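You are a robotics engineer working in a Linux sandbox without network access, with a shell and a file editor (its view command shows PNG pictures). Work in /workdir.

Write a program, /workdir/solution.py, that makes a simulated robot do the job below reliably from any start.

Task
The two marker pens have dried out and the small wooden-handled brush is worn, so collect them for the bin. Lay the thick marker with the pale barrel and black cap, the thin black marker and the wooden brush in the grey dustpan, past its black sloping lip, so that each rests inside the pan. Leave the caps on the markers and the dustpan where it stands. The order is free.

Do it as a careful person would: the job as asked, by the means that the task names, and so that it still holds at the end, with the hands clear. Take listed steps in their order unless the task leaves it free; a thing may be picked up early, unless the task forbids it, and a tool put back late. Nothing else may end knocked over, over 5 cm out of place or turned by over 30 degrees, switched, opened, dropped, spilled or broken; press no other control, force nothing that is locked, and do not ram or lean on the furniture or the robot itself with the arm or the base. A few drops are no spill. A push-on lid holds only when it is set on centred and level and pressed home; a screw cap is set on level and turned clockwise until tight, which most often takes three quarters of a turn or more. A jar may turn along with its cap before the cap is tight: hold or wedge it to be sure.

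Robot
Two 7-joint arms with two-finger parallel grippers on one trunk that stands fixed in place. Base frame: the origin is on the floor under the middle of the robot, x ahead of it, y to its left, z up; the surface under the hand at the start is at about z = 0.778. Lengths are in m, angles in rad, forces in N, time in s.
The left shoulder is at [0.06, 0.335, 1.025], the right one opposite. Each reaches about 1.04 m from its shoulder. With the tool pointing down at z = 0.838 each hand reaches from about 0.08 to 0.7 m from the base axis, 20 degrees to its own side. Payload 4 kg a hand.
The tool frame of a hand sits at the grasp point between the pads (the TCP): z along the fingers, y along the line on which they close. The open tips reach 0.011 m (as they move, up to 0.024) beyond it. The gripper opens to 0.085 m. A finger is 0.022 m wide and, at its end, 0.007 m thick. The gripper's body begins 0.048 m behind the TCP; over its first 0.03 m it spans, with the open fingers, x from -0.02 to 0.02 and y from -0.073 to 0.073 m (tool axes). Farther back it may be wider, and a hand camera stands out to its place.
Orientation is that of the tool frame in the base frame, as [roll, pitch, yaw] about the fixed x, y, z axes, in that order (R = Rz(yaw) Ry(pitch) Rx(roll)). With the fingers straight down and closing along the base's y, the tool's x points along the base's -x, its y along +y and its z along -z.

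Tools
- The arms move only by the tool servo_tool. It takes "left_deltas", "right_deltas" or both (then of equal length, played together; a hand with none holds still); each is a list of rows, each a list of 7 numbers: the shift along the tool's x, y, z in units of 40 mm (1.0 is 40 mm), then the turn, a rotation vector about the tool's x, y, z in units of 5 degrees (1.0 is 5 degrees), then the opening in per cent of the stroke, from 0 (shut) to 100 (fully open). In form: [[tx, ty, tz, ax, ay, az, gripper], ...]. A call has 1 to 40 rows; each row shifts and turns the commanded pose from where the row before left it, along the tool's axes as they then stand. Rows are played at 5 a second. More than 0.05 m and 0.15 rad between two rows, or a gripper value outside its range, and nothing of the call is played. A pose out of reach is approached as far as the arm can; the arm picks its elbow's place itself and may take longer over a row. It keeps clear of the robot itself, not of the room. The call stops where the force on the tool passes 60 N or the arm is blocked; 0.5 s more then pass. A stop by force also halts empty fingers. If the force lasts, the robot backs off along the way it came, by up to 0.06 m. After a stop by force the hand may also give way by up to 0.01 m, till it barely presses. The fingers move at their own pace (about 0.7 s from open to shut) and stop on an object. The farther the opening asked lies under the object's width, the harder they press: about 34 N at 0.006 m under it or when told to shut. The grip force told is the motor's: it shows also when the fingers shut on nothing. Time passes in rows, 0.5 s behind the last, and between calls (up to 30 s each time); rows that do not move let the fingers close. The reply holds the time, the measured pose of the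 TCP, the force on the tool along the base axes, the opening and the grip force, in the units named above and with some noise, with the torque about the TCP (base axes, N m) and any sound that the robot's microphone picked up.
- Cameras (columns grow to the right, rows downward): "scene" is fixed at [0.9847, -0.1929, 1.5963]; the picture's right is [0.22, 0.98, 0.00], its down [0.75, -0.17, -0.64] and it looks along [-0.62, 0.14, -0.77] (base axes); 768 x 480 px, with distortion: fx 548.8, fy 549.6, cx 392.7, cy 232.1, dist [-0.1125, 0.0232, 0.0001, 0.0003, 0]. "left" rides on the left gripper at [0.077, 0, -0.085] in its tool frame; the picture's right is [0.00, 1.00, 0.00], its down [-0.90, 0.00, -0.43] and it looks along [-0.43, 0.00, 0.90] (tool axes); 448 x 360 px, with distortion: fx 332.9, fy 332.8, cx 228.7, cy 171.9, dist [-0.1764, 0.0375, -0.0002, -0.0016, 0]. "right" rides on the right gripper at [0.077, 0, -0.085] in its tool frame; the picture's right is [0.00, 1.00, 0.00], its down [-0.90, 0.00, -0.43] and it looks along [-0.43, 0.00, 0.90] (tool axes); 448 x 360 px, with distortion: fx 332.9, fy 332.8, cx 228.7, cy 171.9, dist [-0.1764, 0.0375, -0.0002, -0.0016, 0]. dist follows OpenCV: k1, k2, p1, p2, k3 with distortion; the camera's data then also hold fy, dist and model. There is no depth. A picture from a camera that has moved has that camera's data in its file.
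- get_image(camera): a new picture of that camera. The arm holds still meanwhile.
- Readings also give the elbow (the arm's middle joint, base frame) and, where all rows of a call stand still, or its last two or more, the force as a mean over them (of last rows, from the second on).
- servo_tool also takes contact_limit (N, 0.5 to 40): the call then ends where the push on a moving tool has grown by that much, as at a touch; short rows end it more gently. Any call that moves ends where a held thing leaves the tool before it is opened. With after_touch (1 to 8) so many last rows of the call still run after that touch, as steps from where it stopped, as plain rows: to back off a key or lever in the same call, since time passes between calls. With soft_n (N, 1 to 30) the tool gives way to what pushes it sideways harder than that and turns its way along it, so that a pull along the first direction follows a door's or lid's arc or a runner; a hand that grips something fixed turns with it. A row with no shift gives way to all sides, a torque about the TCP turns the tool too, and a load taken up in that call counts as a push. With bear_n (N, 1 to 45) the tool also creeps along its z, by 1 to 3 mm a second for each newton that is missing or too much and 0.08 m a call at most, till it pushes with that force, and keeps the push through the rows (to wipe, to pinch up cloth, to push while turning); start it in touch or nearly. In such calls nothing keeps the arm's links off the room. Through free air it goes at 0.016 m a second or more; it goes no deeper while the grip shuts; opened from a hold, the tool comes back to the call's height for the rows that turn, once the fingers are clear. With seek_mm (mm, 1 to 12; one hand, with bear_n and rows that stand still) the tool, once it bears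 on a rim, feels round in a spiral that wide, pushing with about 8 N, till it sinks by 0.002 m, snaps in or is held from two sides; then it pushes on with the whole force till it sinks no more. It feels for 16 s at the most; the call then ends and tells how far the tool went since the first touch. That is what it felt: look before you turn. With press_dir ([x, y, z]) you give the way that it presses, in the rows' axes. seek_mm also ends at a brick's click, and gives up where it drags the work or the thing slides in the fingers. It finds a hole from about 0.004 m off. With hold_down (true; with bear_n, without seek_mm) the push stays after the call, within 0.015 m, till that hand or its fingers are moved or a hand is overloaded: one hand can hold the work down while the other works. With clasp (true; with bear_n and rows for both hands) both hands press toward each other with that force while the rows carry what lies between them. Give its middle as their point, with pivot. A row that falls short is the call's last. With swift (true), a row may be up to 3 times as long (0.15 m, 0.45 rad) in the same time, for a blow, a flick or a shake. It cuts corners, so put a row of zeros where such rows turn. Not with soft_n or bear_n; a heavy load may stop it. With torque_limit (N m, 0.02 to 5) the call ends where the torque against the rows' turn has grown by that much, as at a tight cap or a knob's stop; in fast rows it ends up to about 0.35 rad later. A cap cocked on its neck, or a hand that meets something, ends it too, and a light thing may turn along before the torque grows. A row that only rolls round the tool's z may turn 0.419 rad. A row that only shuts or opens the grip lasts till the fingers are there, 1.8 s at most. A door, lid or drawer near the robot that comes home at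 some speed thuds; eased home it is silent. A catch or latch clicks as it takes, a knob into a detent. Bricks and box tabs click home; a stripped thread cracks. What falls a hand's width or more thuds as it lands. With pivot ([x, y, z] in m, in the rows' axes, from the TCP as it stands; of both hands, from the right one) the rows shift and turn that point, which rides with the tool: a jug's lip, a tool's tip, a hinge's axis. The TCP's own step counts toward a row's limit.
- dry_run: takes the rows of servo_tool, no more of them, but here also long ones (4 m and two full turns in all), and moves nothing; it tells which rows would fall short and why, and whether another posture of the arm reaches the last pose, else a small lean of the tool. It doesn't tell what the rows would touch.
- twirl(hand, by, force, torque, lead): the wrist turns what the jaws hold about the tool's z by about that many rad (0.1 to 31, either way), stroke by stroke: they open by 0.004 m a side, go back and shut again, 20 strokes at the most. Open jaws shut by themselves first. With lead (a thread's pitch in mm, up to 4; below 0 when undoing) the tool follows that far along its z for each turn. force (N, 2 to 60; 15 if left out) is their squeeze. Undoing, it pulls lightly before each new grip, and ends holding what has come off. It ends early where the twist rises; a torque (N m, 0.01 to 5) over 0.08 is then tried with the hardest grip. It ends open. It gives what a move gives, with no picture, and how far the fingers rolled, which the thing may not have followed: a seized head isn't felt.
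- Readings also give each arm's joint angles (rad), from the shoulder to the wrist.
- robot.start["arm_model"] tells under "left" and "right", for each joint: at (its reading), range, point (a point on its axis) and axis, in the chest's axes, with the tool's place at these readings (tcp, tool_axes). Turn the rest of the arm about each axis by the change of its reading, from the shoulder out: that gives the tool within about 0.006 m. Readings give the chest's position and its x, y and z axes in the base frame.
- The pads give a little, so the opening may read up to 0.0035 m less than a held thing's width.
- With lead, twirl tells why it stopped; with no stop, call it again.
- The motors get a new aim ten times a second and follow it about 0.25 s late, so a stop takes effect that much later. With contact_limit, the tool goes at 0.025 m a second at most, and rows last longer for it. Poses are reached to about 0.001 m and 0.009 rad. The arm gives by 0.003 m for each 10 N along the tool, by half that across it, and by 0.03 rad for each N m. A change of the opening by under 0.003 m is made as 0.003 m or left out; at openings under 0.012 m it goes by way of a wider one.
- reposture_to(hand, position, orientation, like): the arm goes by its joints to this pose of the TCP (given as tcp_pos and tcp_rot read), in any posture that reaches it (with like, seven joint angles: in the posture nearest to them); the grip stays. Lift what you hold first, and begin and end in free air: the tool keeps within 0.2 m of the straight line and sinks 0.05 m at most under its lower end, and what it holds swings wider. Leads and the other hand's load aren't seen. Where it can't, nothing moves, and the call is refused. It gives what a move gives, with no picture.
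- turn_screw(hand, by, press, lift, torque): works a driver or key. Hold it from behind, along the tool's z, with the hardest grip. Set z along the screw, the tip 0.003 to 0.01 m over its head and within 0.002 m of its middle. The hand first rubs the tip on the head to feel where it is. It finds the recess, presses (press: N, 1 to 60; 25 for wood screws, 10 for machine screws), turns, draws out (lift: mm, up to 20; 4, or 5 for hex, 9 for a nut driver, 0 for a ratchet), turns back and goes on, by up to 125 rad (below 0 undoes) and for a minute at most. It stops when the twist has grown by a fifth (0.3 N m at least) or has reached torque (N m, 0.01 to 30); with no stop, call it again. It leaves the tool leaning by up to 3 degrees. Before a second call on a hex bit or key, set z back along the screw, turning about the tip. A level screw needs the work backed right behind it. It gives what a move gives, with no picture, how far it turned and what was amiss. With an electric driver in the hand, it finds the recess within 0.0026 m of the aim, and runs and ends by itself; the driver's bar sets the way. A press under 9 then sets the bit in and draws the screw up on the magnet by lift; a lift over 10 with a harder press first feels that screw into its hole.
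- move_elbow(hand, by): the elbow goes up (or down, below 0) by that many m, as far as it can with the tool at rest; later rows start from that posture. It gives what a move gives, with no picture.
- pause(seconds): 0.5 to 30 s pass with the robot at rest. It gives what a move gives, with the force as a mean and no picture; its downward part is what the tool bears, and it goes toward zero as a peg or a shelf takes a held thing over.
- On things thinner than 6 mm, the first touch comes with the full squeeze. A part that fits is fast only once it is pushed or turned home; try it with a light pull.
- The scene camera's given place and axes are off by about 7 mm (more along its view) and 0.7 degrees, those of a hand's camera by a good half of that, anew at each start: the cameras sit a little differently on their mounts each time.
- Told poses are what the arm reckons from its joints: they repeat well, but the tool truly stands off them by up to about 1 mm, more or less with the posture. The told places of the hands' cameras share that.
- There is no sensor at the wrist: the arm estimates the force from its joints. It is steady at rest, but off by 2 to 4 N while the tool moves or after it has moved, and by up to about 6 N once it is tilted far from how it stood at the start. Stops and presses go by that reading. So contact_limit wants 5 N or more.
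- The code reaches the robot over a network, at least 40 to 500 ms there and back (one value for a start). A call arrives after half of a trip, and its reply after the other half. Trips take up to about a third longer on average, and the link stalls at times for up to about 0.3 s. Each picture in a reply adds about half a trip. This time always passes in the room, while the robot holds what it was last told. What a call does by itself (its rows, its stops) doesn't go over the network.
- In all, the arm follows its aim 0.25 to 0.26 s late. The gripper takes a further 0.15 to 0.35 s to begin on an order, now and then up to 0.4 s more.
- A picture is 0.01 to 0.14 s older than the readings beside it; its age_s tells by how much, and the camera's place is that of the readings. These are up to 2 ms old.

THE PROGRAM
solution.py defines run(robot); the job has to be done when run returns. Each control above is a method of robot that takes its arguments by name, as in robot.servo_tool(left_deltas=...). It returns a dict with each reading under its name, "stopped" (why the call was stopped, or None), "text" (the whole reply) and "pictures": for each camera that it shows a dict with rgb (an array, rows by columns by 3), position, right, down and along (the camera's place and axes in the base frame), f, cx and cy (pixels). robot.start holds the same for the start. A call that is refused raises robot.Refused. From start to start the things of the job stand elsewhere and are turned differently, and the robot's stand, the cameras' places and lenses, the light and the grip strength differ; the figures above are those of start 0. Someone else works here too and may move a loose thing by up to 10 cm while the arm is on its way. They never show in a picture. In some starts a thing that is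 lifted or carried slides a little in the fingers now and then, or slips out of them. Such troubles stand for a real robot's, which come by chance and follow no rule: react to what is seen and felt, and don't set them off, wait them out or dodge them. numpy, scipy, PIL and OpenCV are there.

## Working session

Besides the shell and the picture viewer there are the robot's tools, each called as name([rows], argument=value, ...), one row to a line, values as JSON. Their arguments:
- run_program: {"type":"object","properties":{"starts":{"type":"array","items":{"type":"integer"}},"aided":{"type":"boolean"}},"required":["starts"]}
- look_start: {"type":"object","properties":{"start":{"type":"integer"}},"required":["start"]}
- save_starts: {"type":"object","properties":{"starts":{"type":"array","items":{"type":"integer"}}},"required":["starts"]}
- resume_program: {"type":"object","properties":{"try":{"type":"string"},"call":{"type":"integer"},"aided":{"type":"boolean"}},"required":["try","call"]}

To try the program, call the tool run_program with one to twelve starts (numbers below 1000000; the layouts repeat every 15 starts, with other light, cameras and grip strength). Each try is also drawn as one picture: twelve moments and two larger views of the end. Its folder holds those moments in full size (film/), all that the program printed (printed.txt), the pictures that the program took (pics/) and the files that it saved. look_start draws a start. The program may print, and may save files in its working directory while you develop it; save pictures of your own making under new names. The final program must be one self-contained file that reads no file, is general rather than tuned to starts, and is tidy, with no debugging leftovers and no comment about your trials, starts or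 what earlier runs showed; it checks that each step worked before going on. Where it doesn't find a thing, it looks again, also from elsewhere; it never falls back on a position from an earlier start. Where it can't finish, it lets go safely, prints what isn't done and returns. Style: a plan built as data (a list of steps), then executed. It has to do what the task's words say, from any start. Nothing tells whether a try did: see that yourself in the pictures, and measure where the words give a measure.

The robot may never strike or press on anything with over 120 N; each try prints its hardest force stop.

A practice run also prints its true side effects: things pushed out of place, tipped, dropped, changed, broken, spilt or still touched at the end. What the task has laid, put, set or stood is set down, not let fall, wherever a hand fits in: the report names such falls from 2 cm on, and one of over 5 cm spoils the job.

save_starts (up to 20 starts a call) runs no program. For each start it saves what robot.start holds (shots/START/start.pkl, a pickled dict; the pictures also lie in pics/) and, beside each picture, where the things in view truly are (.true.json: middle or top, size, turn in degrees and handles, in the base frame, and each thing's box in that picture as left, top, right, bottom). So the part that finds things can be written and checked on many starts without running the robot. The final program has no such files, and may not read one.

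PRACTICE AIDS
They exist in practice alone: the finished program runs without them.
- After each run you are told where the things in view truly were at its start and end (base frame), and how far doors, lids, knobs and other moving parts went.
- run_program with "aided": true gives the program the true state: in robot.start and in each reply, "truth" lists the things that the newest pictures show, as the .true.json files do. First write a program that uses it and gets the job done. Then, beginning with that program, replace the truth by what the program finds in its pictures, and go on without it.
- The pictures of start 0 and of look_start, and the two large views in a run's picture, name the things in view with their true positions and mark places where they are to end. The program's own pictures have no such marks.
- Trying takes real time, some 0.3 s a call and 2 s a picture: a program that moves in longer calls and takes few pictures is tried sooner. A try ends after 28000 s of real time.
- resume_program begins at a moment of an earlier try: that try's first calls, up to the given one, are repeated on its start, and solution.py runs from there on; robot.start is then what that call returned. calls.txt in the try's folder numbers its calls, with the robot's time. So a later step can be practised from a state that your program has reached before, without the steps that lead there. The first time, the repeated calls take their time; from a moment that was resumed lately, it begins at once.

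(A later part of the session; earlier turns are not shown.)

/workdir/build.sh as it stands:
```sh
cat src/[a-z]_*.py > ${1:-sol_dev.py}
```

```bash
cd /workdir && cat src/b_vision.py
```

```text
# ---------------------------------------------------------------- seeing

class View:
    """One picture, freed of distortion and colour cast, with the robot masked out."""
    MARGIN = 20

    def __init__(self, camera, picture, readings, mount, table):
        self.camera, self.mount, self.readings = camera, mount, readings
        self.told_position = np.array(picture["position"], float)
        self.told_axes = np.column_stack([picture[key] for key in ("right", "down", "along")])
        rgb = np.asarray(picture["rgb"], np.float32)
        lens = np.array([[picture["f"], 0, picture["cx"]],
                         [0, picture.get("fy", picture["f"]), picture["cy"]], [0, 0, 1]])
        self.lens = lens + np.outer([self.MARGIN, self.MARGIN, 0], UP)
        size = (rgb.shape[1] + 2 * self.MARGIN, rgb.shape[0] + 2 * self.MARGIN)
        maps = cv2.initUndistortRectifyMap(lens, np.array(picture.get("dist", np.zeros(5)), float), None,
                                           self.lens, size, cv2.CV_32FC1)
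        self.frame = cv2.remap(np.ones(rgb.shape[:2], np.uint8), *maps, cv2.INTER_NEAREST)
        self.clear = cv2.erode(self.frame & ~self.robot_mask(), np.ones((5, 5), np.uint8))
        rgb = cv2.GaussianBlur(cv2.remap(rgb, *maps, cv2.INTER_CUBIC, borderMode=cv2.BORDER_REPLICATE), (0, 0), 0.6)
        self.colour = (rgb / self.white(rgb, table)) @ OPPONENT.T
        self.remount()

    def remount(self):
        """Take over the present estimate of how the camera sits on its mount."""
        self.position = self.told_position + self.told_axes @ self.mount[:3]
        self.axes = self.told_axes @ Rotation.from_rotvec(self.mount[3:]).as_matrix()

    def tool(self, hand):
        return np.array(self.readings[hand + "_tcp_pos"]), rotation(*self.readings[hand + "_tcp_rot"])

    def to_camera(self, points):
        return (points - self.position) @ self.axes

    def project(self, points):
        seen = self.to_camera(points)
        return seen[..., :2] / np.maximum(seen[..., 2:], 0.01) * np.diag(self.lens)[:2] + self.lens[:2, 2]

    def robot_mask(self):
        self.remount()
        mask = np.zeros_like(self.frame)
        for hand in ("left", "right"):
            position, axes = self.tool(hand)
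            boxes = hand_boxes(self.readings[hand + "_grip_width"])
            if hand == self.camera:
                boxes = boxes[:4]
                boxes[:, 1, 0] = boxes[0, 1, 0]
            bodies = [corners @ axes.T + position for corners in mirrored(boxes)]
            if hand != self.camera:
                joints = [position - 0.13 * axes[:, 2], position - WRIST_LENGTH * axes[:, 2],
                          np.array(self.readings[hand + "_elbow"])]
                ball = rod([(-0.03, 0.04), (0, 0.05), (0.03, 0.04)])[:, ::-1]
                bodies += [np.vstack([a + ball, b + ball]) for a, b in zip(joints, joints[1:])]
            for body in bodies:
                if self.to_camera(body)[:, 2].min() > 0.02:
                    cv2.fillConvexPoly(mask, cv2.convexHull(self.project(body).astype(np.int32)), 1)
        return cv2.dilate(mask, np.ones((7, 7) if self.mount.any() else (21, 21), np.uint8))

    def outline(self, things):
        """Which pixels these things cover, with a small margin."""
        mask = np.zeros_like(self.frame)
        for thing in things:
            for corners, _ in thing.shape.parts:
                cv2.fillConvexPoly(mask, cv2.convexHull(self.project(thing.to_base(corners)).astype(np.int32)), 1)
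        return cv2.dilate(mask, np.ones((7, 7), np.uint8)) > 0

    def white(self, rgb, table):
        """The colour of the table in this picture."""
        pixels = self.project(block(np.arange(0.25, 0.9, 0.008), np.arange(-0.65, 0.6, 0.008), [table]))
        pixels = np.round(pixels[pick(self.clear, pixels) > 0]).astype(int)
        colours = rgb[pixels[:, 1], pixels[:, 0]] if len(pixels) > 50 else rgb[self.clear > 0]
        level = colours.min(axis=1)
        low, high = np.percentile(level, [75, 97])
        return np.maximum(np.median(colours[(level >= max(low, 0.85 * high)) & (level <= high)], axis=0), 1)

    def from_above(self, image, height, cell):
        """An image of this view laid onto a level plane; columns run along x and rows along y of AREA."""
        plane = np.column_stack([[cell, 0, 0], [0, cell, 0], np.r_[AREA[0], height] - self.position])
        size = tuple(int(n) for n in (AREA[1] - AREA[0]) / cell)
        return cv2.warpPerspective(image, self.lens @ self.axes.T @ plane, size,
                                   flags=cv2.INTER_LINEAR | cv2.WARP_INVERSE_MAP)


AREA = np.array([[0.18, -0.66], [0.99, 0.66]])


def pick(image, pixels):
    """The values at these pixels, zero outside the image."""
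    u, v = np.round(pixels[..., 0]).astype(int), np.round(pixels[..., 1]).astype(int)
    inside = (u >= 0) & (u < image.shape[1]) & (v >= 0) & (v < image.shape[0])
    return image[v * inside, u * inside] * inside


@dataclass
class Edges:
    """Points on a thing's outlines (own frame), their normals in the picture, and the colours either side."""
    points: np.ndarray
    normals: np.ndarray
    inner: np.ndarray
    outer: np.ndarray
    visible: float  # the share of the outlines that is in sight
    blank: int      # how many points were left out for lying against a thing of their own colour


def expected_edges(view, thing, others, mask):
    """Paint the things from the lowest part up, and keep the outlines of one of them that stay in sight."""
    parts = [(owner, corners, owner.to_base(corners), colour)
             for owner in (thing, *others) for corners, colour in owner.shape.parts]
    ceiling = min(placed[:, 2].min() for _, _, placed, _ in parts) + 0.1
    parts.sort(key=lambda part: min(part[2][:, 2].max(), ceiling)
               - 0.001 * np.linalg.norm(part[2].mean(axis=0)[:2] - view.position[:2]))
    labels = np.zeros_like(mask)
    points, normals, own = [], [], []
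    for label, (owner, corners, placed, _) in enumerate(parts, 1):
        pixels = view.project(placed)
        ring = cv2.convexHull(pixels.astype(np.float32), returnPoints=False)[:, 0]
        cv2.fillConvexPoly(labels, np.round(pixels[ring] * 4).astype(np.int32), label, shift=2)
        if owner is thing:
            ring = np.r_[ring, ring[0]]
            sides = np.diff(pixels[ring], axis=0)
            lengths = np.linalg.norm(sides, axis=1) + 1e-9
            marks = np.r_[0, np.cumsum(lengths)]
            at = np.arange(0, marks[-1], max(2.0, marks[-1] / 150))
            side = np.searchsorted(marks, at, side="right") - 1
            share = ((at - marks[side]) / lengths[side])[:, None]
            points.append(corners[ring[side]] * (1 - share) + corners[ring[side + 1]] * share)
            normals.append(sides[side, ::-1] * [1, -1] / lengths[side, None])
            own.append(np.full(len(at), label))
    points, normals, own = np.vstack(points), np.vstack(normals), np.concatenate(own)
    pixels = view.project(thing.to_base(points))
    inside, outside = pick(labels, pixels - 1.2 * normals), pick(labels, pixels + 2.2 * normals)
    colours = np.array([TABLE] + [colour for _, _, _, colour in parts])
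    foreign = np.array([False] + [owner is not thing for owner, _, _, _ in parts])
    in_sight = (pick(mask, pixels) > 0) & ~(foreign[inside] & (inside > own))
    keep = in_sight & (inside == own) & (outside < own)
    distinct = np.linalg.norm(colours[own] - colours[outside], axis=1) > 0.15
    blank = (keep & ~distinct & foreign[outside]).sum()
    keep &= distinct
    return Edges(points[keep], normals[keep], colours[own[keep]], colours[outside[keep]], in_sight.mean(), blank)


def trace_edges(view, thing, edges, reach):
    """Look along each normal for the expected step in colour: where it lies and how well it matches."""
    steps = np.arange(-reach - 3, reach + 3.1, 0.5)
    pixels = view.project(thing.to_base(edges.points))
    line = (pixels[:, None] + steps[:, None] * edges.normals[:, None]).astype(np.float32)
    profile = cv2.remap(view.colour, line[..., 0], line[..., 1], cv2.INTER_LINEAR, borderMode=cv2.BORDER_REPLICATE)
    change = edges.outer - edges.inner
    weights = change * [1, 8, 30]  # hue is steadier than lightness
    level = np.einsum("nsc,nc->ns", profile, weights / (weights * change).sum(axis=1, keepdims=True))
    slope = level[:, 4:] - level[:, :-4]
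    offsets = steps[2:-2]
    best = np.argmax(slope * (1 - 0.4 * (offsets / reach) ** 2) - 9 * (abs(offsets) > reach), axis=1)
    rows = np.arange(len(best))
    before, peak, after = (slope[rows, best + k] for k in (-1, 0, 1))
    shift = offsets[best] + np.clip(0.25 * (after - before) / np.maximum(2 * peak - before - after, 1e-3), -0.3, 0.3)
    stray = np.linalg.norm((profile[rows, best - 2] - edges.inner) / [0.3, 0.2, 0.1], axis=1)
    match = np.clip((peak - 0.08) / 0.17, 0, 1) * np.clip(3 - 2 * stray, 0, 1)
    return pixels + shift[:, None] * edges.normals, match


@dataclass
class Sighting:
    """The edges of a thing as one view shows them, and where that view alone puts it."""
    view: View
    thing: Thing
    edges: Edges
    pixels: np.ndarray = None
    match: np.ndarray = None
    score: float = 0.0

    def equations(self, thing, spread):
        """Weighted misfits in pixels, with their derivatives by the thing's pose and by the camera's mount."""
        view, normals = self.view, self.edges.normals
        points = thing.to_base(self.edges.points)
        seen = view.to_camera(points)
        misfit = ((view.project(points) - self.pixels) * normals).sum(axis=1)
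        across = normals * np.diag(view.lens)[:2] / seen[:, 2:]
        by_seen = np.column_stack([across, -(across * seen[:, :2]).sum(axis=1) / seen[:, 2]])
        by_shift = by_seen @ view.axes.T
        turn_axes = np.column_stack([thing.axes[:, 0], heading(thing.pose[5] + np.pi / 2), UP])
        by_pose = np.hstack([by_shift, np.cross(points - thing.position, by_shift) @ turn_axes])
        by_mount = np.hstack([-by_seen, np.cross(by_seen, seen)])
        weight = np.sqrt(self.match / (1 + (misfit / spread) ** 2) * min(1, 40 / len(misfit)))
        return misfit * weight, by_pose * weight[:, None], by_mount * weight[:, None]

    @property
    def evidence(self):
        return (self.score - 0.5) * self.edges.visible ** 2 * (0.6 if self.view.camera == "scene" else 1)


# How far a fit may shift and turn a pose from its guess.
LYING = np.array([0.02, 0.02, 1e-5, 1e-5, 1e-5, 0.3])
UNSURE = np.array([0.02, 0.02, 0.003, 1e-5, 1e-5, 0.3])
LOOSE = np.array([0.02, 0.02, 0.01, 1e-5, 0.2, 0.3])


def sight(view, guess, others, freedom, reaches=(7, 4, 2.5), mask=None):
    """Fit a thing to one view, from a guess; the score says how much of its outline is there, on all sides."""
    thing = Thing(guess.shape, guess.pose.copy())
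    for reach in (*reaches, 1.5):
        sighting = Sighting(view, thing, expected_edges(view, thing, others, view.clear if mask is None else mask))
        if len(sighting.edges.points) < 12:
            sighting.edges.visible = 0.0
            return sighting
        sighting.pixels, sighting.match = trace_edges(view, thing, sighting.edges, reach)
        if sighting.match.mean() < 0.25:
            return sighting
        for spread in (reach, reach / 3):
            misfit, by_pose, _ = sighting.equations(thing, spread)
            thing.pose -= np.linalg.solve(by_pose.T @ by_pose + np.diag(freedom ** -2),
                                          by_pose.T @ misfit + (thing.pose - guess.pose) / freedom ** 2)
    along = np.diff(view.project(thing.to_base([[0, 0, 0], [0.01, 0, 0]])), axis=0)[0]
    facing = np.arctan2(*sighting.edges.normals.T[::-1]) - np.arctan2(*along[::-1])
    quarter = np.round(facing / (np.pi / 2)) % 4
    sides = [sighting.match[quarter == k].mean() for k in np.unique(quarter)]
    overall = np.r_[sighting.match, np.full(sighting.edges.blank, 0.3)].mean()
    sighting.score = (np.mean(sides + [0.5] * (4 - len(sides))) + overall) / 2 * stripe_match(view, thing)
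    return sighting


def stripe_match(view, thing):
    """How well light and dark follow each other along a marker as they should, up to 1."""
    if not thing.shape.stripe:
        return 1.0
    xs, lightness = np.transpose(thing.shape.stripe)
    along = np.arange(xs[0], xs[-1], 0.0005)
    pixels = view.project(thing.to_base(block(along, (-0.002, 0, 0.002), (0,)))).reshape(-1, 3, 2)
    seen = pick(view.clear, pixels).all(axis=1)
    if seen.mean() < 0.4:
        return 0.7
    found = np.convolve(np.pad(pick(view.colour[..., 0], pixels[seen]).mean(axis=1), 4, "edge"), np.ones(9), "valid")
    found, expected = (a - a.mean() for a in (found, np.interp(along[seen], xs, lightness)))
    likeness = found @ expected / (np.linalg.norm(found) * np.linalg.norm(expected) + 1e-9)
    return np.interp(likeness, [0.2, 0.72, 1], [0.3, 0.9, 1])


def band_pass(image):
    return image - cv2.GaussianBlur(image, (0, 0), 2.5)


@lru_cache(maxsize=None)
def templates(shape, roll):
    """The shape from above at each of its headings."""
    half = int(np.linalg.norm(shape.corners[:, :2], axis=1).max() / shape.cell) + 7
    drawn = []
    for yaw in np.arange(0, shape.period + 1e-6, np.radians(7.49)):
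        image = np.full((8 * half + 4, 8 * half + 4), TABLE @ shape.key, np.float32)
        parts = [(corners @ rotation(roll, 0, yaw).T, colour) for corners, colour in shape.parts]
        for corners, colour in sorted(parts, key=lambda part: part[0][:, 2].max()):
            pixels = np.round(4 * (corners[:, :2] / shape.cell + half) + 1.5).astype(np.int32)
            cv2.fillConvexPoly(image, cv2.convexHull(pixels), float(colour @ shape.key))
        image = band_pass(cv2.resize(image, None, fx=0.25, fy=0.25, interpolation=cv2.INTER_AREA))
        drawn.append((yaw, image / abs(image).sum()))
    return drawn


def guesses(view, shape, table, others):
    """The places on the table where this view looks most like the shape."""
    clear = (view.clear & ~view.outline([t for t in others if t.shape in TALL])).astype(np.float32)
    levels = np.array([TABLE] + [colour for _, colour in shape.parts]) @ shape.key
    keyed = np.clip(view.colour @ np.float32(shape.key), float(levels.min()) - 0.1, float(levels.max()) + 0.1)
    keyed = cv2.GaussianBlur(keyed, (0, 0), 250 * shape.cell) * clear
    total, cover = (sum(view.from_above(image, table + height, shape.cell) for height in shape.planes)
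                    for image in (keyed, clear))
    seen = (cover > max(0.9, 0.35 * len(shape.planes))).astype(np.float32)
    if not seen.any():
        return
    level = total / np.maximum(cover, 0.1) * seen
    around = cv2.GaussianBlur(level, (0, 0), 2.5) / np.maximum(cv2.GaussianBlur(seen, (0, 0), 2.5), 1e-3)
    left, top, width, height = cv2.boundingRect(seen.astype(np.uint8))
    signal = (np.tanh((level - around) / 0.15) * seen)[top:top + height, left:left + width]
    count = 12 if shape.stripe else 4
    for roll in shape.rolls:
        drawn = templates(shape, roll)
        fits = np.array([cv2.filter2D(signal, -1, image, borderType=cv2.BORDER_CONSTANT) for _, image in drawn])
        best = fits.max(axis=0)
        for _ in range(count if roll == 0 else count // 2):
            row, column = np.unravel_index(np.argmax(best), best.shape)
            if best[row, column] < 0.1:
                break
            x, y = AREA[0] + shape.cell * np.array([left + column, top + row])
            yaw = drawn[np.argmax(fits[:, row, column])][0]
            ends = np.outer([-0.04, 0.04] if shape.stripe else [0, 0], heading(yaw)[:2]) / shape.cell + [column, row]
            cv2.line(best, *ends.astype(int).tolist(), 0, int(0.035 / shape.cell))
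            for flip in (0, np.pi) if shape.stripe else (0,):
                yield Thing(shape, np.array([x, y, table + shape.rest_height(roll), roll, 0, yaw + flip]))
```

```bash
cd /workdir && cat src/c_world.py dev.py ed.py t3.py exp_head.py exp4.py
```

```text
# ---------------------------------------------------------------- what is known of the table

class World:
    """Where the things, the table's top and the cameras are, as far as the pictures have shown."""

    def __init__(self):
        self.table, self.table_prior = 0.78, (0.78, 0.015)
        self.mounts = {camera: np.zeros(6) for camera in ("scene", "left", "right")}
        self.things = {}
        self.record = []
        self.finger_sightings = {"left": [], "right": []}
        self.clutter = np.zeros((0, 3))
        self.bare = None

    def view(self, camera, picture, readings):
        view = View(camera, picture, readings, self.mounts[camera], self.table)
        if camera != "scene" and readings[camera + "_grip_width"] > 0.04:
            pads, links = (thing_at(shape, *view.tool(camera))
                           for shape in finger_shapes(readings[camera + "_grip_width"]))
            sighting = sight(view, pads, [links], np.repeat([0.005, 1e-5], 3), (24, 14, 7, 3), view.frame)
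            if sighting.score > 0.6:
                kept = self.finger_sightings[camera] + [replace(sighting, thing=pads)]
                self.finger_sightings[camera] = sorted(kept, key=lambda s: -s.score)[:3]
        return view

    def others(self, shape):
        return [thing for thing in self.things.values() if thing.shape is not shape]

    def floor_under(self, position):
        """The height of the pan's floor where this position is over it, else that of the table."""
        if PAN in self.things:
            x, y, _ = self.things[PAN].to_own(position)
            if PAN_BACK < x < PAN_LIP and abs(y) < PAN_SIDE:
                return self.table + PAN_FLOOR
        return self.table

    def lift_of(self, thing):
        """How far it lies above where it would rest."""
        floor = self.floor_under(thing.position) if thing.shape in WANTED else self.table
        return thing.pose[2] - floor - thing.shape.rest_height(thing.pose[3])

    def adjust(self):
        """Fit all poses, the table's height and the cameras' mounts to all sightings at once."""
        mount_at = {camera: 1 + 6 * k + np.arange(6) for k, camera in enumerate(self.mounts)}
        pose_at = [19 + 6 * k + np.arange(6) for k in range(len(self.record))]
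        size = 19 + 6 * len(self.record)
        fingers = sum(self.finger_sightings.values(), [])
        views = {s.view for s in fingers + [s for thing in self.record for s in thing.sightings]}

        def add(columns, slopes, misfit, scale):
            slopes, misfit = np.array(slopes) / np.reshape(scale, (-1, 1)), np.array(misfit) / scale
            normal[np.ix_(columns, columns)] += slopes.T @ slopes
            gradient[columns] += slopes.T @ misfit

        for spread in (20, 6, 3, 2, 2):
            normal, gradient = np.zeros((size, size)), np.zeros(size)
            add([0], [[1]], [self.table - self.table_prior[0]], self.table_prior[1])
            for camera, columns in mount_at.items():
                add(columns, np.eye(6), self.mounts[camera],
                    np.repeat([0.007, 0.01] if camera == "scene" else [0.003, 0.005], 3))
            for sighting in fingers:
                misfit, _, by_mount = sighting.equations(sighting.thing, spread)
                add(mount_at[sighting.view.camera], by_mount, misfit, 4.0)
            for thing, columns in zip(self.record, pose_at):
                lift, pitch = self.lift_of(thing), thing.pose[4]
                wanted = thing.shape in WANTED
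                add(columns, np.eye(6), np.zeros(6), np.array([0.1, 0.1, 0.1, 1e-5, 1, 1]))
                add([0, columns[2]], [[-1, 1]], [lift], np.hypot(0.001, lift / 2) if wanted else 0.0005)
                add([columns[4]], [[1]], [pitch], np.hypot(0.01, pitch / 2) if wanted else 1e-4)
                for sighting in thing.sightings:
                    misfit, by_pose, by_mount = sighting.equations(thing, spread)
                    pixels_per_m = sighting.view.lens[0, 0] / np.linalg.norm(thing.position - sighting.view.position)
                    add(np.r_[columns, mount_at[sighting.view.camera]], np.hstack([by_pose, by_mount]), misfit,
                        np.hypot(2.0, 0.003 * pixels_per_m))
            step = np.linalg.solve(normal, gradient)
            self.table -= step[0]
            for camera, columns in mount_at.items():
                self.mounts[camera] -= step[columns]
            for thing, columns in zip(self.record, pose_at):
                thing.pose -= step[columns]
            for view in views:
                view.remount()

    def settle(self, sightings):
        """Take a thing to be where these sightings show it."""
        best = max(sightings, key=lambda s: s.evidence)
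        thing = Thing(best.thing.shape, best.thing.pose.copy(), [s for s in sightings if s.evidence > 0.02])
        self.things[thing.shape] = thing
        self.record.append(thing)

    def search(self, shape, views):
        """The sightings of the likeliest place for a shape in these views, or None."""
        others = self.others(shape)
        taken = [thing for thing in others if thing.shape in WANTED]
        reaches = (7, 4, 2.5) if shape.stripe else (14, 7, 4, 2.5)
        found = [sight(view, guess, others, UNSURE, reaches)
                 for view in views for guess in guesses(view, shape, self.table, others)]
        tried, best, most = [], None, shape.proof
        for first in sorted(found, key=lambda s: -s.evidence):
            guess = first.thing
            if first.evidence < 0.03 or len(tried) == 4:
                break
            if any(guess.offset_from(t) < 0.02 and guess.pose[3] == t.pose[3] for t in tried):
                continue
            if any((abs(t.to_own(guess.to_base([[-0.03, 0, 0], [0.03, 0, 0]])))[:, :2] < [0.1, 0.005]).all()
                   for t in taken):
                continue
            tried.append(guess)
            sightings = [first if view is first.view else sight(view, guess, others, UNSURE, (14, 7, 4, 2.5))
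                         for view in views]
            for k, view in enumerate(views):
                near = [s for s in found if s.view is view and s.thing.offset_from(guess) < 0.035
                        and abs(s.thing.pose[3] - guess.pose[3]) < 0.1]
                sightings[k] = max(near + [sightings[k]], key=lambda s: s.score)
            evidence = sum(max(s.evidence, -0.08) for s in sightings)
            DBG.append((shape.name, guess, evidence, sightings))
            if evidence > most:
                best, most = sightings, evidence
        return best

    def survey(self, views):
        """Find everything afresh in views that cover the table."""
        self.adjust()
        self.things = {}
        for shape in SHAPES:
            for view in views:
                view.remount()
            sightings = self.search(shape, views)
            if sightings:
                self.settle(sightings)
                self.adjust()
        self.map_clutter(views)

    def map_clutter(self, views):
        """Carve out where boots and other brown things may stand, and note where the table is bare."""
        cell, heights = 0.008, np.arange(0.008, 0.17, 0.008)
        brown = free = seen = bare = covered = 0
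        for view in views:
            lightness, warmth, greenness = np.moveaxis(cv2.GaussianBlur(view.colour, (0, 0), 1), 2, 0)
            low = view.outline([thing for thing in self.things.values() if thing.shape not in TALL])
            clear = (view.clear > 0) & ~view.outline([thing for thing in self.things.values() if thing.shape in TALL])
            warm = (warmth > 0.12) & ~low
            empty = low | ~(warm | ((lightness < 0.3) & (warmth > -0.1)))
            white = (lightness > 0.6) & (abs(greenness) < 0.1) & ~low
            masks = np.dstack([warm & clear, empty & clear, clear, white & clear]).astype(np.float32)
            layers = np.array([view.from_above(masks, self.table + height, cell) for height in heights]) > 0.5
            brown, free, seen = brown + layers[..., 0], free + layers[..., 1], seen + layers[..., 2]
            bare, covered = bare + layers[0, ..., 3], covered + layers[0, ..., 2]
        solid = (brown > 0) & (free == 0) & (seen > 1)
        for k in range(1, len(solid)):
            solid[k] &= cv2.dilate(solid[k - 1].astype(np.uint8), np.ones((3, 3), np.uint8)) > 0
        level, row, column = np.nonzero(solid)
        self.clutter = np.column_stack([AREA[0] + cell * np.column_stack([column, row]), self.table + heights[level]])
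        self.bare = cell * cv2.distanceTransform((2 * bare > covered).astype(np.uint8), cv2.DIST_L2, 5)
DBG = []
import pickle,numpy as np,cv2,json
from scipy.spatial.transform import Rotation as Rot
def proj(p,X):
    X=np.asarray(X,float)-p['position']; z=X@p['along']; x=X@p['right']/z; y=X@p['down']/z
    k1,k2,p1,p2,k3=p['dist']; r=x*x+y*y; k=1+r*(k1+r*(k2+r*k3))
    return np.stack([p['f']*(x*k+2*p1*x*y+p2*(r+2*x*x))+p['cx'],p['fy']*(y*k+p1*(r+2*y*y)+2*p2*x*y)+p['cy']],-1)
def ortho(p,o,a,b,ra,rb,res,grid=.02,gamma=1):
    A,B=np.meshgrid(np.arange(*ra,res),np.arange(*rb,res))
    uv=proj(p,o+A[...,None]*a+B[...,None]*b).astype('f4')
    im=cv2.remap(p['rgb'][:,:,::-1].copy(),uv[...,0],uv[...,1],cv2.INTER_CUBIC)
    im=(255*(im/255)**gamma).astype('u1')
    if grid:
        ov=im.copy()
        for v in np.arange(np.ceil(ra[0]/grid),ra[1]/grid):
            x=int(round((v*grid-ra[0])/res)); cv2.line(ov,(x,0),(x,9999),(0,255,0),1); cv2.putText(im,str(int(round(v*grid*1000))),(x,10),0,.35,(0,0,255))
        for v in np.arange(np.ceil(rb[0]/grid),rb[1]/grid):
            x=int(round((v*grid-rb[0])/res)); cv2.line(ov,(0,x),(9999,x),(0,255,0),1); cv2.putText(im,str(int(round(v*grid*1000))),(0,x),0,.35,(0,0,255))
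        im=cv2.addWeighted(im,.8,ov,.2,0)
    return im
def down(yaw): return Rot.from_euler('z',yaw).as_matrix()@np.diag([-1.,1,-1])
def load(s): return pickle.load(open(f'shots/{s}/start.pkl','rb'))
NAMES={'thick marker':'thick marker','thin marker':'thin marker','suede brush':'brush','mobile phone':'phone','earbud case':'earbud case','drinking bottle':'bottle','vacuum flask':'flask'}
def truth_of(things,T=None):
    T={} if T is None else T
    for t in things:
        if 'top' in t and t['name']=='dustpan': T['dustpan']=np.r_[t['top'][:2],t['top'][2]-.005,np.radians(t['yaw'])]
        n=NAMES.get(t['name'])
        if not n: continue
        c=np.array(t['centre']); y=np.radians(t['yaw'])
        if 'marker' in n:
            cap=[u for u in things if u['name']==n+' cap']
            if not cap: continue
            d=np.array(cap[0]['centre'])-c; y0=np.arctan2(d[1],d[0]); y=min((y+np.pi/2,y-np.pi/2),key=lambda a:-np.cos(a-y0))
            if np.cos(y-y0)<.995: y=y0
            c=c+.005*np.array([np.cos(y),np.sin(y),0])
        if n in('phone','earbud case'): y+=np.pi/2
        if n in('phone','earbud case','bottle','flask'): c[2]=t['foot_top_z'][0]
        T[n]=np.r_[c,y]
    return T
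def show(view,sightings,scale=2):
    import sol_dev as S
    im=np.clip(view.colour@np.linalg.inv(S.OPPONENT).T*220,0,255)[:,:,::-1]*(.6+.4*view.clear[...,None])
    im=cv2.resize(im.astype('u1'),None,fx=scale,fy=scale,interpolation=cv2.INTER_CUBIC)
    for s in sightings:
        if s.match is None: continue
        for p,m in zip(view.project(s.thing.to_base(s.edges.points)),s.match):
            cv2.circle(im,tuple(int(round(v)) for v in (p+.5)*scale-.5),1 if scale>1 else 0,(0,int(255*m),int(255*(1-m))),-1)
    return im
def sub(f,*pairs):
    s=open(f).read()
    for a,b in zip(pairs[::2],pairs[1::2]):
        assert a in s,(f,a)
        s=s.replace(a,b)
    open(f,'w').write(s)
from dev import *; import sol_dev as S, time,sys
ims=[]
for s in (1,2,3,4,5,6,8,10,14):
    LL=pickle.load(open(f'runs/004_start{s}/log.pkl','rb')); T=truth_of(LL[0][2]['truth']); t0=time.time()
    W=S.World(); V=[W.view(c,r['pictures'][c],r) for _,c,r in LL[3:7]]; S.DBG.clear(); W.survey(V)
    print(s,'t %.1f table %.1f'%(time.time()-t0,1000*(W.table-T['dustpan'][2])),[[round(f.score,2) for f in v] for v in W.finger_sightings.values()])
    o=''
    for q in S.SHAPES:
        t=S.Thing(q,np.r_[T[q.name][:3],0,0,T[q.name][3]]); D=[d for d in S.DBG if d[0]==q.name]
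        g=[d for d in D if d[1].offset_from(t)<.03]; b=[d[2] for d in D if d[1].offset_from(t)>=.03 or abs(d[1].pose[3])>.1]
        o+=' %s %s ev %.2f/%.2f %s;'%(q.name[:5],'%.1f'%(1000*W.things[q].offset_from(t)) if q in W.things else 'MISS',max([d[2] for d in g]+[-1]),max(b+[0]),''.join(str(min(9,int(x.score*10))) if x.edges.visible>.3 else '-' for x in g[0][3]) if g else '')
    print(o)
    H=np.zeros((165,101)); c=np.round((W.clutter[:,:2]-S.AREA[0])/.008).astype(int); np.maximum.at(H,(c[:,1],c[:,0]),W.clutter[:,2]-W.table)
    im=np.clip(V[2].from_above(V[2].colour[...,0],W.table,.008)*150,0,255).astype('u1')[...,None].repeat(3,2); im[H>0]=cv2.applyColorMap((H*1500).astype('u1'),cv2.COLORMAP_JET)[H>0]; ims.append(im)
cv2.imwrite('v/a.png',cv2.resize(np.hstack(ims),None,fx=1.7,fy=1.7,interpolation=0))
import numpy as np, pickle
from scipy.spatial.transform import Rotation as Rot
def down(yaw,pitch=0,roll=0): return Rot.from_euler('z',yaw,degrees=True).as_matrix()@np.diag([-1.,1,-1])@Rot.from_euler('XY',[roll,pitch],degrees=True).as_matrix()
class B:
    def __init__(s,robot): s.r=robot; s.st=robot.start; s.log=[('start',c,dict(robot.start,pictures={c:p})) for c,p in robot.start['pictures'].items()]; s.T={}; s.tr(robot.start)
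    def tr(s,r):
        for t in r.get('truth',[]): s.T[t['name']+('_top' if 'top' in t else '')]=t
    def pose(s,h): return np.array(s.st[h+'_tcp_pos']), Rot.from_euler('xyz',s.st[h+'_tcp_rot']).as_matrix()
    def move(s,h,p,R,g,step=.035,still=1,v=False,**kw):
        p0,R0=s.pose(h); rv=Rot.from_matrix(R0.T@R).as_rotvec(); d=np.array(p)-p0
        n=int(max(1,np.ceil(np.linalg.norm(d)/step),np.ceil(np.linalg.norm(rv)/.13))); rows=[]
        for i in range(n):
            Ri=R0@Rot.from_rotvec(rv*i/n).as_matrix()
            rows.append([*(Ri.T@d/n/.04),*np.degrees(rv/n)/5,g])
        rows+=[[0]*6+[g]]*still
        r=s.r.servo_tool(**{h+'_deltas':np.array(rows).tolist()},**kw); s.st=r; s.tr(r)
        if v or r['stopped']: print(r['time_s'],r['stopped'],r[h+'_tcp_pos'],r[h+'_force'],r[h+'_grip_width'],r[h+'_grasp_force'],[k for k in r if k not in s.r.start and 'allow' not in k])
        return r
    def shot(s,c,tag=''):
        r=s.r.get_image(camera=c); s.tr(r); s.log.append((tag,c,{**s.st,**r})); return r
    def save(s): pickle.dump(s.log,open('log.pkl','wb'))
import numpy as np, pickle
from scipy.spatial.transform import Rotation as Rot
def down(yaw,pitch=0,roll=0): return Rot.from_euler('z',yaw,degrees=True).as_matrix()@np.diag([-1.,1,-1])@Rot.from_euler('XY',[roll,pitch],degrees=True).as_matrix()
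class B:
    def __init__(s,robot): s.r=robot; s.st=robot.start; s.log=[('start',c,dict(robot.start,pictures={c:p})) for c,p in robot.start['pictures'].items()]; s.T={}; s.tr(robot.start)
    def tr(s,r):
        for t in r.get('truth',[]): s.T[t['name']+('_top' if 'top' in t else '')]=t
    def pose(s,h): return np.array(s.st[h+'_tcp_pos']), Rot.from_euler('xyz',s.st[h+'_tcp_rot']).as_matrix()
    def move(s,h,p,R,g,step=.035,still=1,v=False,**kw):
        p0,R0=s.pose(h); rv=Rot.from_matrix(R0.T@R).as_rotvec(); d=np.array(p)-p0
        n=int(max(1,np.ceil(np.linalg.norm(d)/step),np.ceil(np.linalg.norm(rv)/.13))); rows=[]
        for i in range(n):
            Ri=R0@Rot.from_rotvec(rv*i/n).as_matrix()
            rows.append([*(Ri.T@d/n/.04),*np.degrees(rv/n)/5,g])
        rows+=[[0]*6+[g]]*still
        r=s.r.servo_tool(**{h+'_deltas':np.array(rows).tolist()},**kw); s.st=r; s.tr(r)
        if v or r['stopped']: print(r['time_s'],r['stopped'],r[h+'_tcp_pos'],r[h+'_force'],r[h+'_grip_width'],r[h+'_grasp_force'],[k for k in r if k not in s.r.start and 'allow' not in k])
        return r
    def shot(s,c,tag=''):
        r=s.r.get_image(camera=c); s.tr(r); s.log.append((tag,c,{**s.st,**r})); return r
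    def save(s): pickle.dump(s.log,open('log.pkl','wb'))
import json
def run(robot):
    b=B(robot); out=open('ev.txt','w'); held=[None]
    def tr(r):
        for t in r.get('truth',[]):
            n=t['name']+('_top' if 'top' in t else ''); o=b.T.get(n); b.T[n]=t
            if 'centre' not in t or n=='peanut': continue
            if held[0] and n.startswith(held[0]):
                if 'left_tcp_pos' in r:
                    p,R=b.pose('left'); print('   held',r['time_s'],n,np.round(R.T@(t['centre']-p),3),t['tilt'],r['left_grip_width'],r['left_grasp_force'],r['stopped'],[k for k in r if 'ound' in k or 'heard' in k],file=out)
            elif o and np.linalg.norm(np.subtract(o['centre'],t['centre']))>.004:
                print('MOVED',b.st['time_s'],n,o['centre'],t['centre'],o.get('yaw'),t.get('yaw'),'tcp',b.st['left_tcp_pos'],file=out)
    b.tr=tr
    import builtins,contextlib
    with contextlib.redirect_stdout(out):
        b.move('right',[.40,-.22,1.14],down(0,12),100); b.shot('right','survey')
        b.move('right',[.25,-.62,1.15],down(-70),100)
        b.move('left',[.44,.12,1.12],down(0,8),100); b.shot('left','survey')
        b.shot('scene','survey')
        b.move('left',[.6,.13,1.08],down(80),100); b.shot('left','survey')
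        for name,lane in (('thick marker',-.02),('suede brush',.035)):
            Z=b.T['dustpan_top']['top'][2]-.005
            for h in (.2,.12,.06,.06,.03):
                t=b.T[name]; c=np.array(t['centre']); y=(t['yaw']+(90 if name[0]=='t' else 0)+20)%180-20
                g=35 if name[0]=='t' else 60
                if name[0]=='t': c[:2]-=.01*np.array([np.cos(np.radians(y)),np.sin(np.radians(y))])
                else: c[:2]+=.016*np.array([np.cos(np.radians(t['yaw'])),np.sin(np.radians(t['yaw']))])
                R=down(y); b.move('left',[c[0],c[1],Z+.025+h],R,g)
                if h==.06: b.shot('left','hover')
            z=Z+(.0255 if name[0]=='t' else .03)
            b.move('left',[c[0],c[1],z],R,g,step=.004,contact_limit=8)
            held[0]=name
            b.move('left',[c[0],c[1],z],R,0,still=3,v=True)
            b.move('left',[c[0],c[1],z+.05],R,0); b.move('left',[c[0],c[1],z+.12],R,0); b.shot('left','held')
            t=b.T['dustpan_top']; a=np.radians(t['yaw']); q=np.array(t['top'])+lane*np.array([np.cos(a),np.sin(a),0])
            y2=(t['yaw']+90+20)%180-20; R2=down(y2)
            d=q[:2]-[.06,.335]; q[:2]-=d*max(0,1-.725/np.linalg.norm(d))
            b.move('left',[.5,.03,z+.12],down((y+y2)/2),0)
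            b.move('left',[q[0],q[1],z+.12],R2,0); b.shot('left','overpan')
            b.move('left',[q[0],q[1],z+.07],R2,0)
            b.move('left',[q[0],q[1],z+.015],R2,0,step=.005,contact_limit=7)
            b.move('left',[q[0],q[1],z-.003],R2,0,step=.0015,still=0,contact_limit=6,v=True); print('pick z',z)
            p,_=b.pose('left'); b.move('left',p,R2,g,still=3); held[0]=None
            b.move('left',p+[0,0,.2],R2,g); b.shot('left','placed')
            b.move('left',[.5,.03,z+.2],down(80),g)
    b.save()
```

```bash
cd /workdir && sh build.sh && python t3.py
```

```text
1 t 5.2 table -2.2 [[np.float64(0.86), np.float64(0.64)], [np.float64(0.74)]]
 dustp 3.5 ev 0.68/0.00 998-; bottl 1.7 ev 0.51/0.00 -987; flask 3.7 ev 0.13/0.00 --76; phone 0.8 ev 1.30/0.00 -999; earbu 1.3 ev 1.29/0.00 -999; thick 2.5 ev 0.80/0.62 -888; thin  3.3 ev 1.12/0.94 -999; brush 1.1 ev 1.19/0.00 999-;
2 t 5.1 table -3.1 [[np.float64(0.75), np.float64(0.68)], [np.float64(0.79)]]
 dustp 3.5 ev 0.59/0.00 897-; bottl 1.5 ev 0.69/0.00 -998; flask MISS ev 0.07/0.00 --56; phone 1.5 ev 1.30/0.00 -999; earbu 0.2 ev 1.26/0.12 -999; thick 1.6 ev 0.70/0.61 -839; thin  2.6 ev 1.16/0.96 -989; brush 2.2 ev 1.35/0.00 8999;
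3 t 5.1 table -2.6 [[np.float64(0.79), np.float64(0.75)], [np.float64(0.88)]]
 dustp 3.9 ev 0.71/0.00 998-; bottl 1.7 ev 0.68/0.00 -978; flask 0.5 ev 0.15/0.00 --66; phone 1.3 ev 1.26/0.00 -999; earbu 1.3 ev 1.28/0.26 -999; thick 2.2 ev 1.03/0.54 -898; thin  3.0 ev 1.17/0.99 -999; brush 2.1 ev 1.30/0.00 999-;
4 t 5.2 table -2.6 [[np.float64(0.93), np.float64(0.79)], [np.float64(0.84)]]
 dustp 0.7 ev 0.68/0.00 9-8-; bottl 3.6 ev 0.73/0.00 -898; flask 0.5 ev 0.25/0.00 --86; phone 1.8 ev 1.30/0.00 -999; earbu 1.1 ev 1.28/0.03 -999; thick 2.4 ev 1.11/0.33 -899; thin  2.6 ev 1.17/1.04 -999; brush 2.0 ev 1.17/0.00 999-;
5 t 5.1 table -2.2 [[np.float64(0.8), np.float64(0.77)], [np.float64(0.85)]]
 dustp 1.6 ev 0.64/0.00 899-; bottl 1.9 ev 0.60/0.00 --88; flask 2.6 ev 0.18/0.00 --78; phone 2.6 ev 1.30/0.00 -999; earbu 0.9 ev 1.30/0.29 -999; thick 2.1 ev 1.13/0.52 -899; thin  3.0 ev 0.99/0.84 -899; brush 1.9 ev 1.66/0.00 9999;
6 t 5.2 table -1.9 [[np.float64(0.8), np.float64(0.8)], [np.float64(0.8)]]
 dustp 2.8 ev 0.48/0.00 797-; bottl 1.3 ev 0.47/0.00 -898; flask MISS ev -1.00/0.00 ; phone 0.9 ev 1.16/0.00 -999; earbu 0.2 ev 1.30/0.02 -999; thick 1.8 ev 0.96/0.65 -879; thin  2.9 ev 1.15/1.01 -999; brush 1.6 ev 1.05/0.00 8999;
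8 t 5.1 table -3.2 [[np.float64(0.9), np.float64(0.81)], [np.float64(0.74)]]
 dustp 2.2 ev 0.57/0.00 888-; bottl 1.5 ev 0.53/0.00 --99; flask 4.2 ev 0.13/0.00 --7-; phone 2.1 ev 0.94/0.00 -999; earbu 1.4 ev 1.03/0.17 -999; thick 1.3 ev 0.95/0.47 -989; thin  3.5 ev 0.64/0.56 --99; brush 1.9 ev 1.33/0.00 9999;
10 t 5.2 table -2.1 [[np.float64(0.84), np.float64(0.78)], [np.float64(0.84)]]
 dustp 1.5 ev 0.54/0.00 897-; bottl 1.4 ev 0.58/0.00 --97; flask MISS ev -1.00/0.00 ; phone 2.0 ev 1.24/0.00 -999; earbu 1.7 ev 1.22/0.24 -999; thick 1.9 ev 1.01/0.41 -979; thin  3.4 ev 0.68/0.57 -699; brush 1.2 ev 1.18/0.00 9999;
14 t 5.4 table -2.2 [[np.float64(0.79), np.float64(0.75)], [np.float64(0.68)]]
 dustp 1.9 ev 0.79/0.00 979-; bottl 1.8 ev 0.57/0.00 -987; flask 3.2 ev 0.15/0.00 --77; phone 0.9 ev 1.30/0.00 -999; earbu 1.2 ev 1.29/0.09 -999; thick 3.3 ev 1.07/0.70 -899; thin  2.7 ev 1.20/1.02 -999; brush 1.9 ev 1.56/0.00 9999;
```

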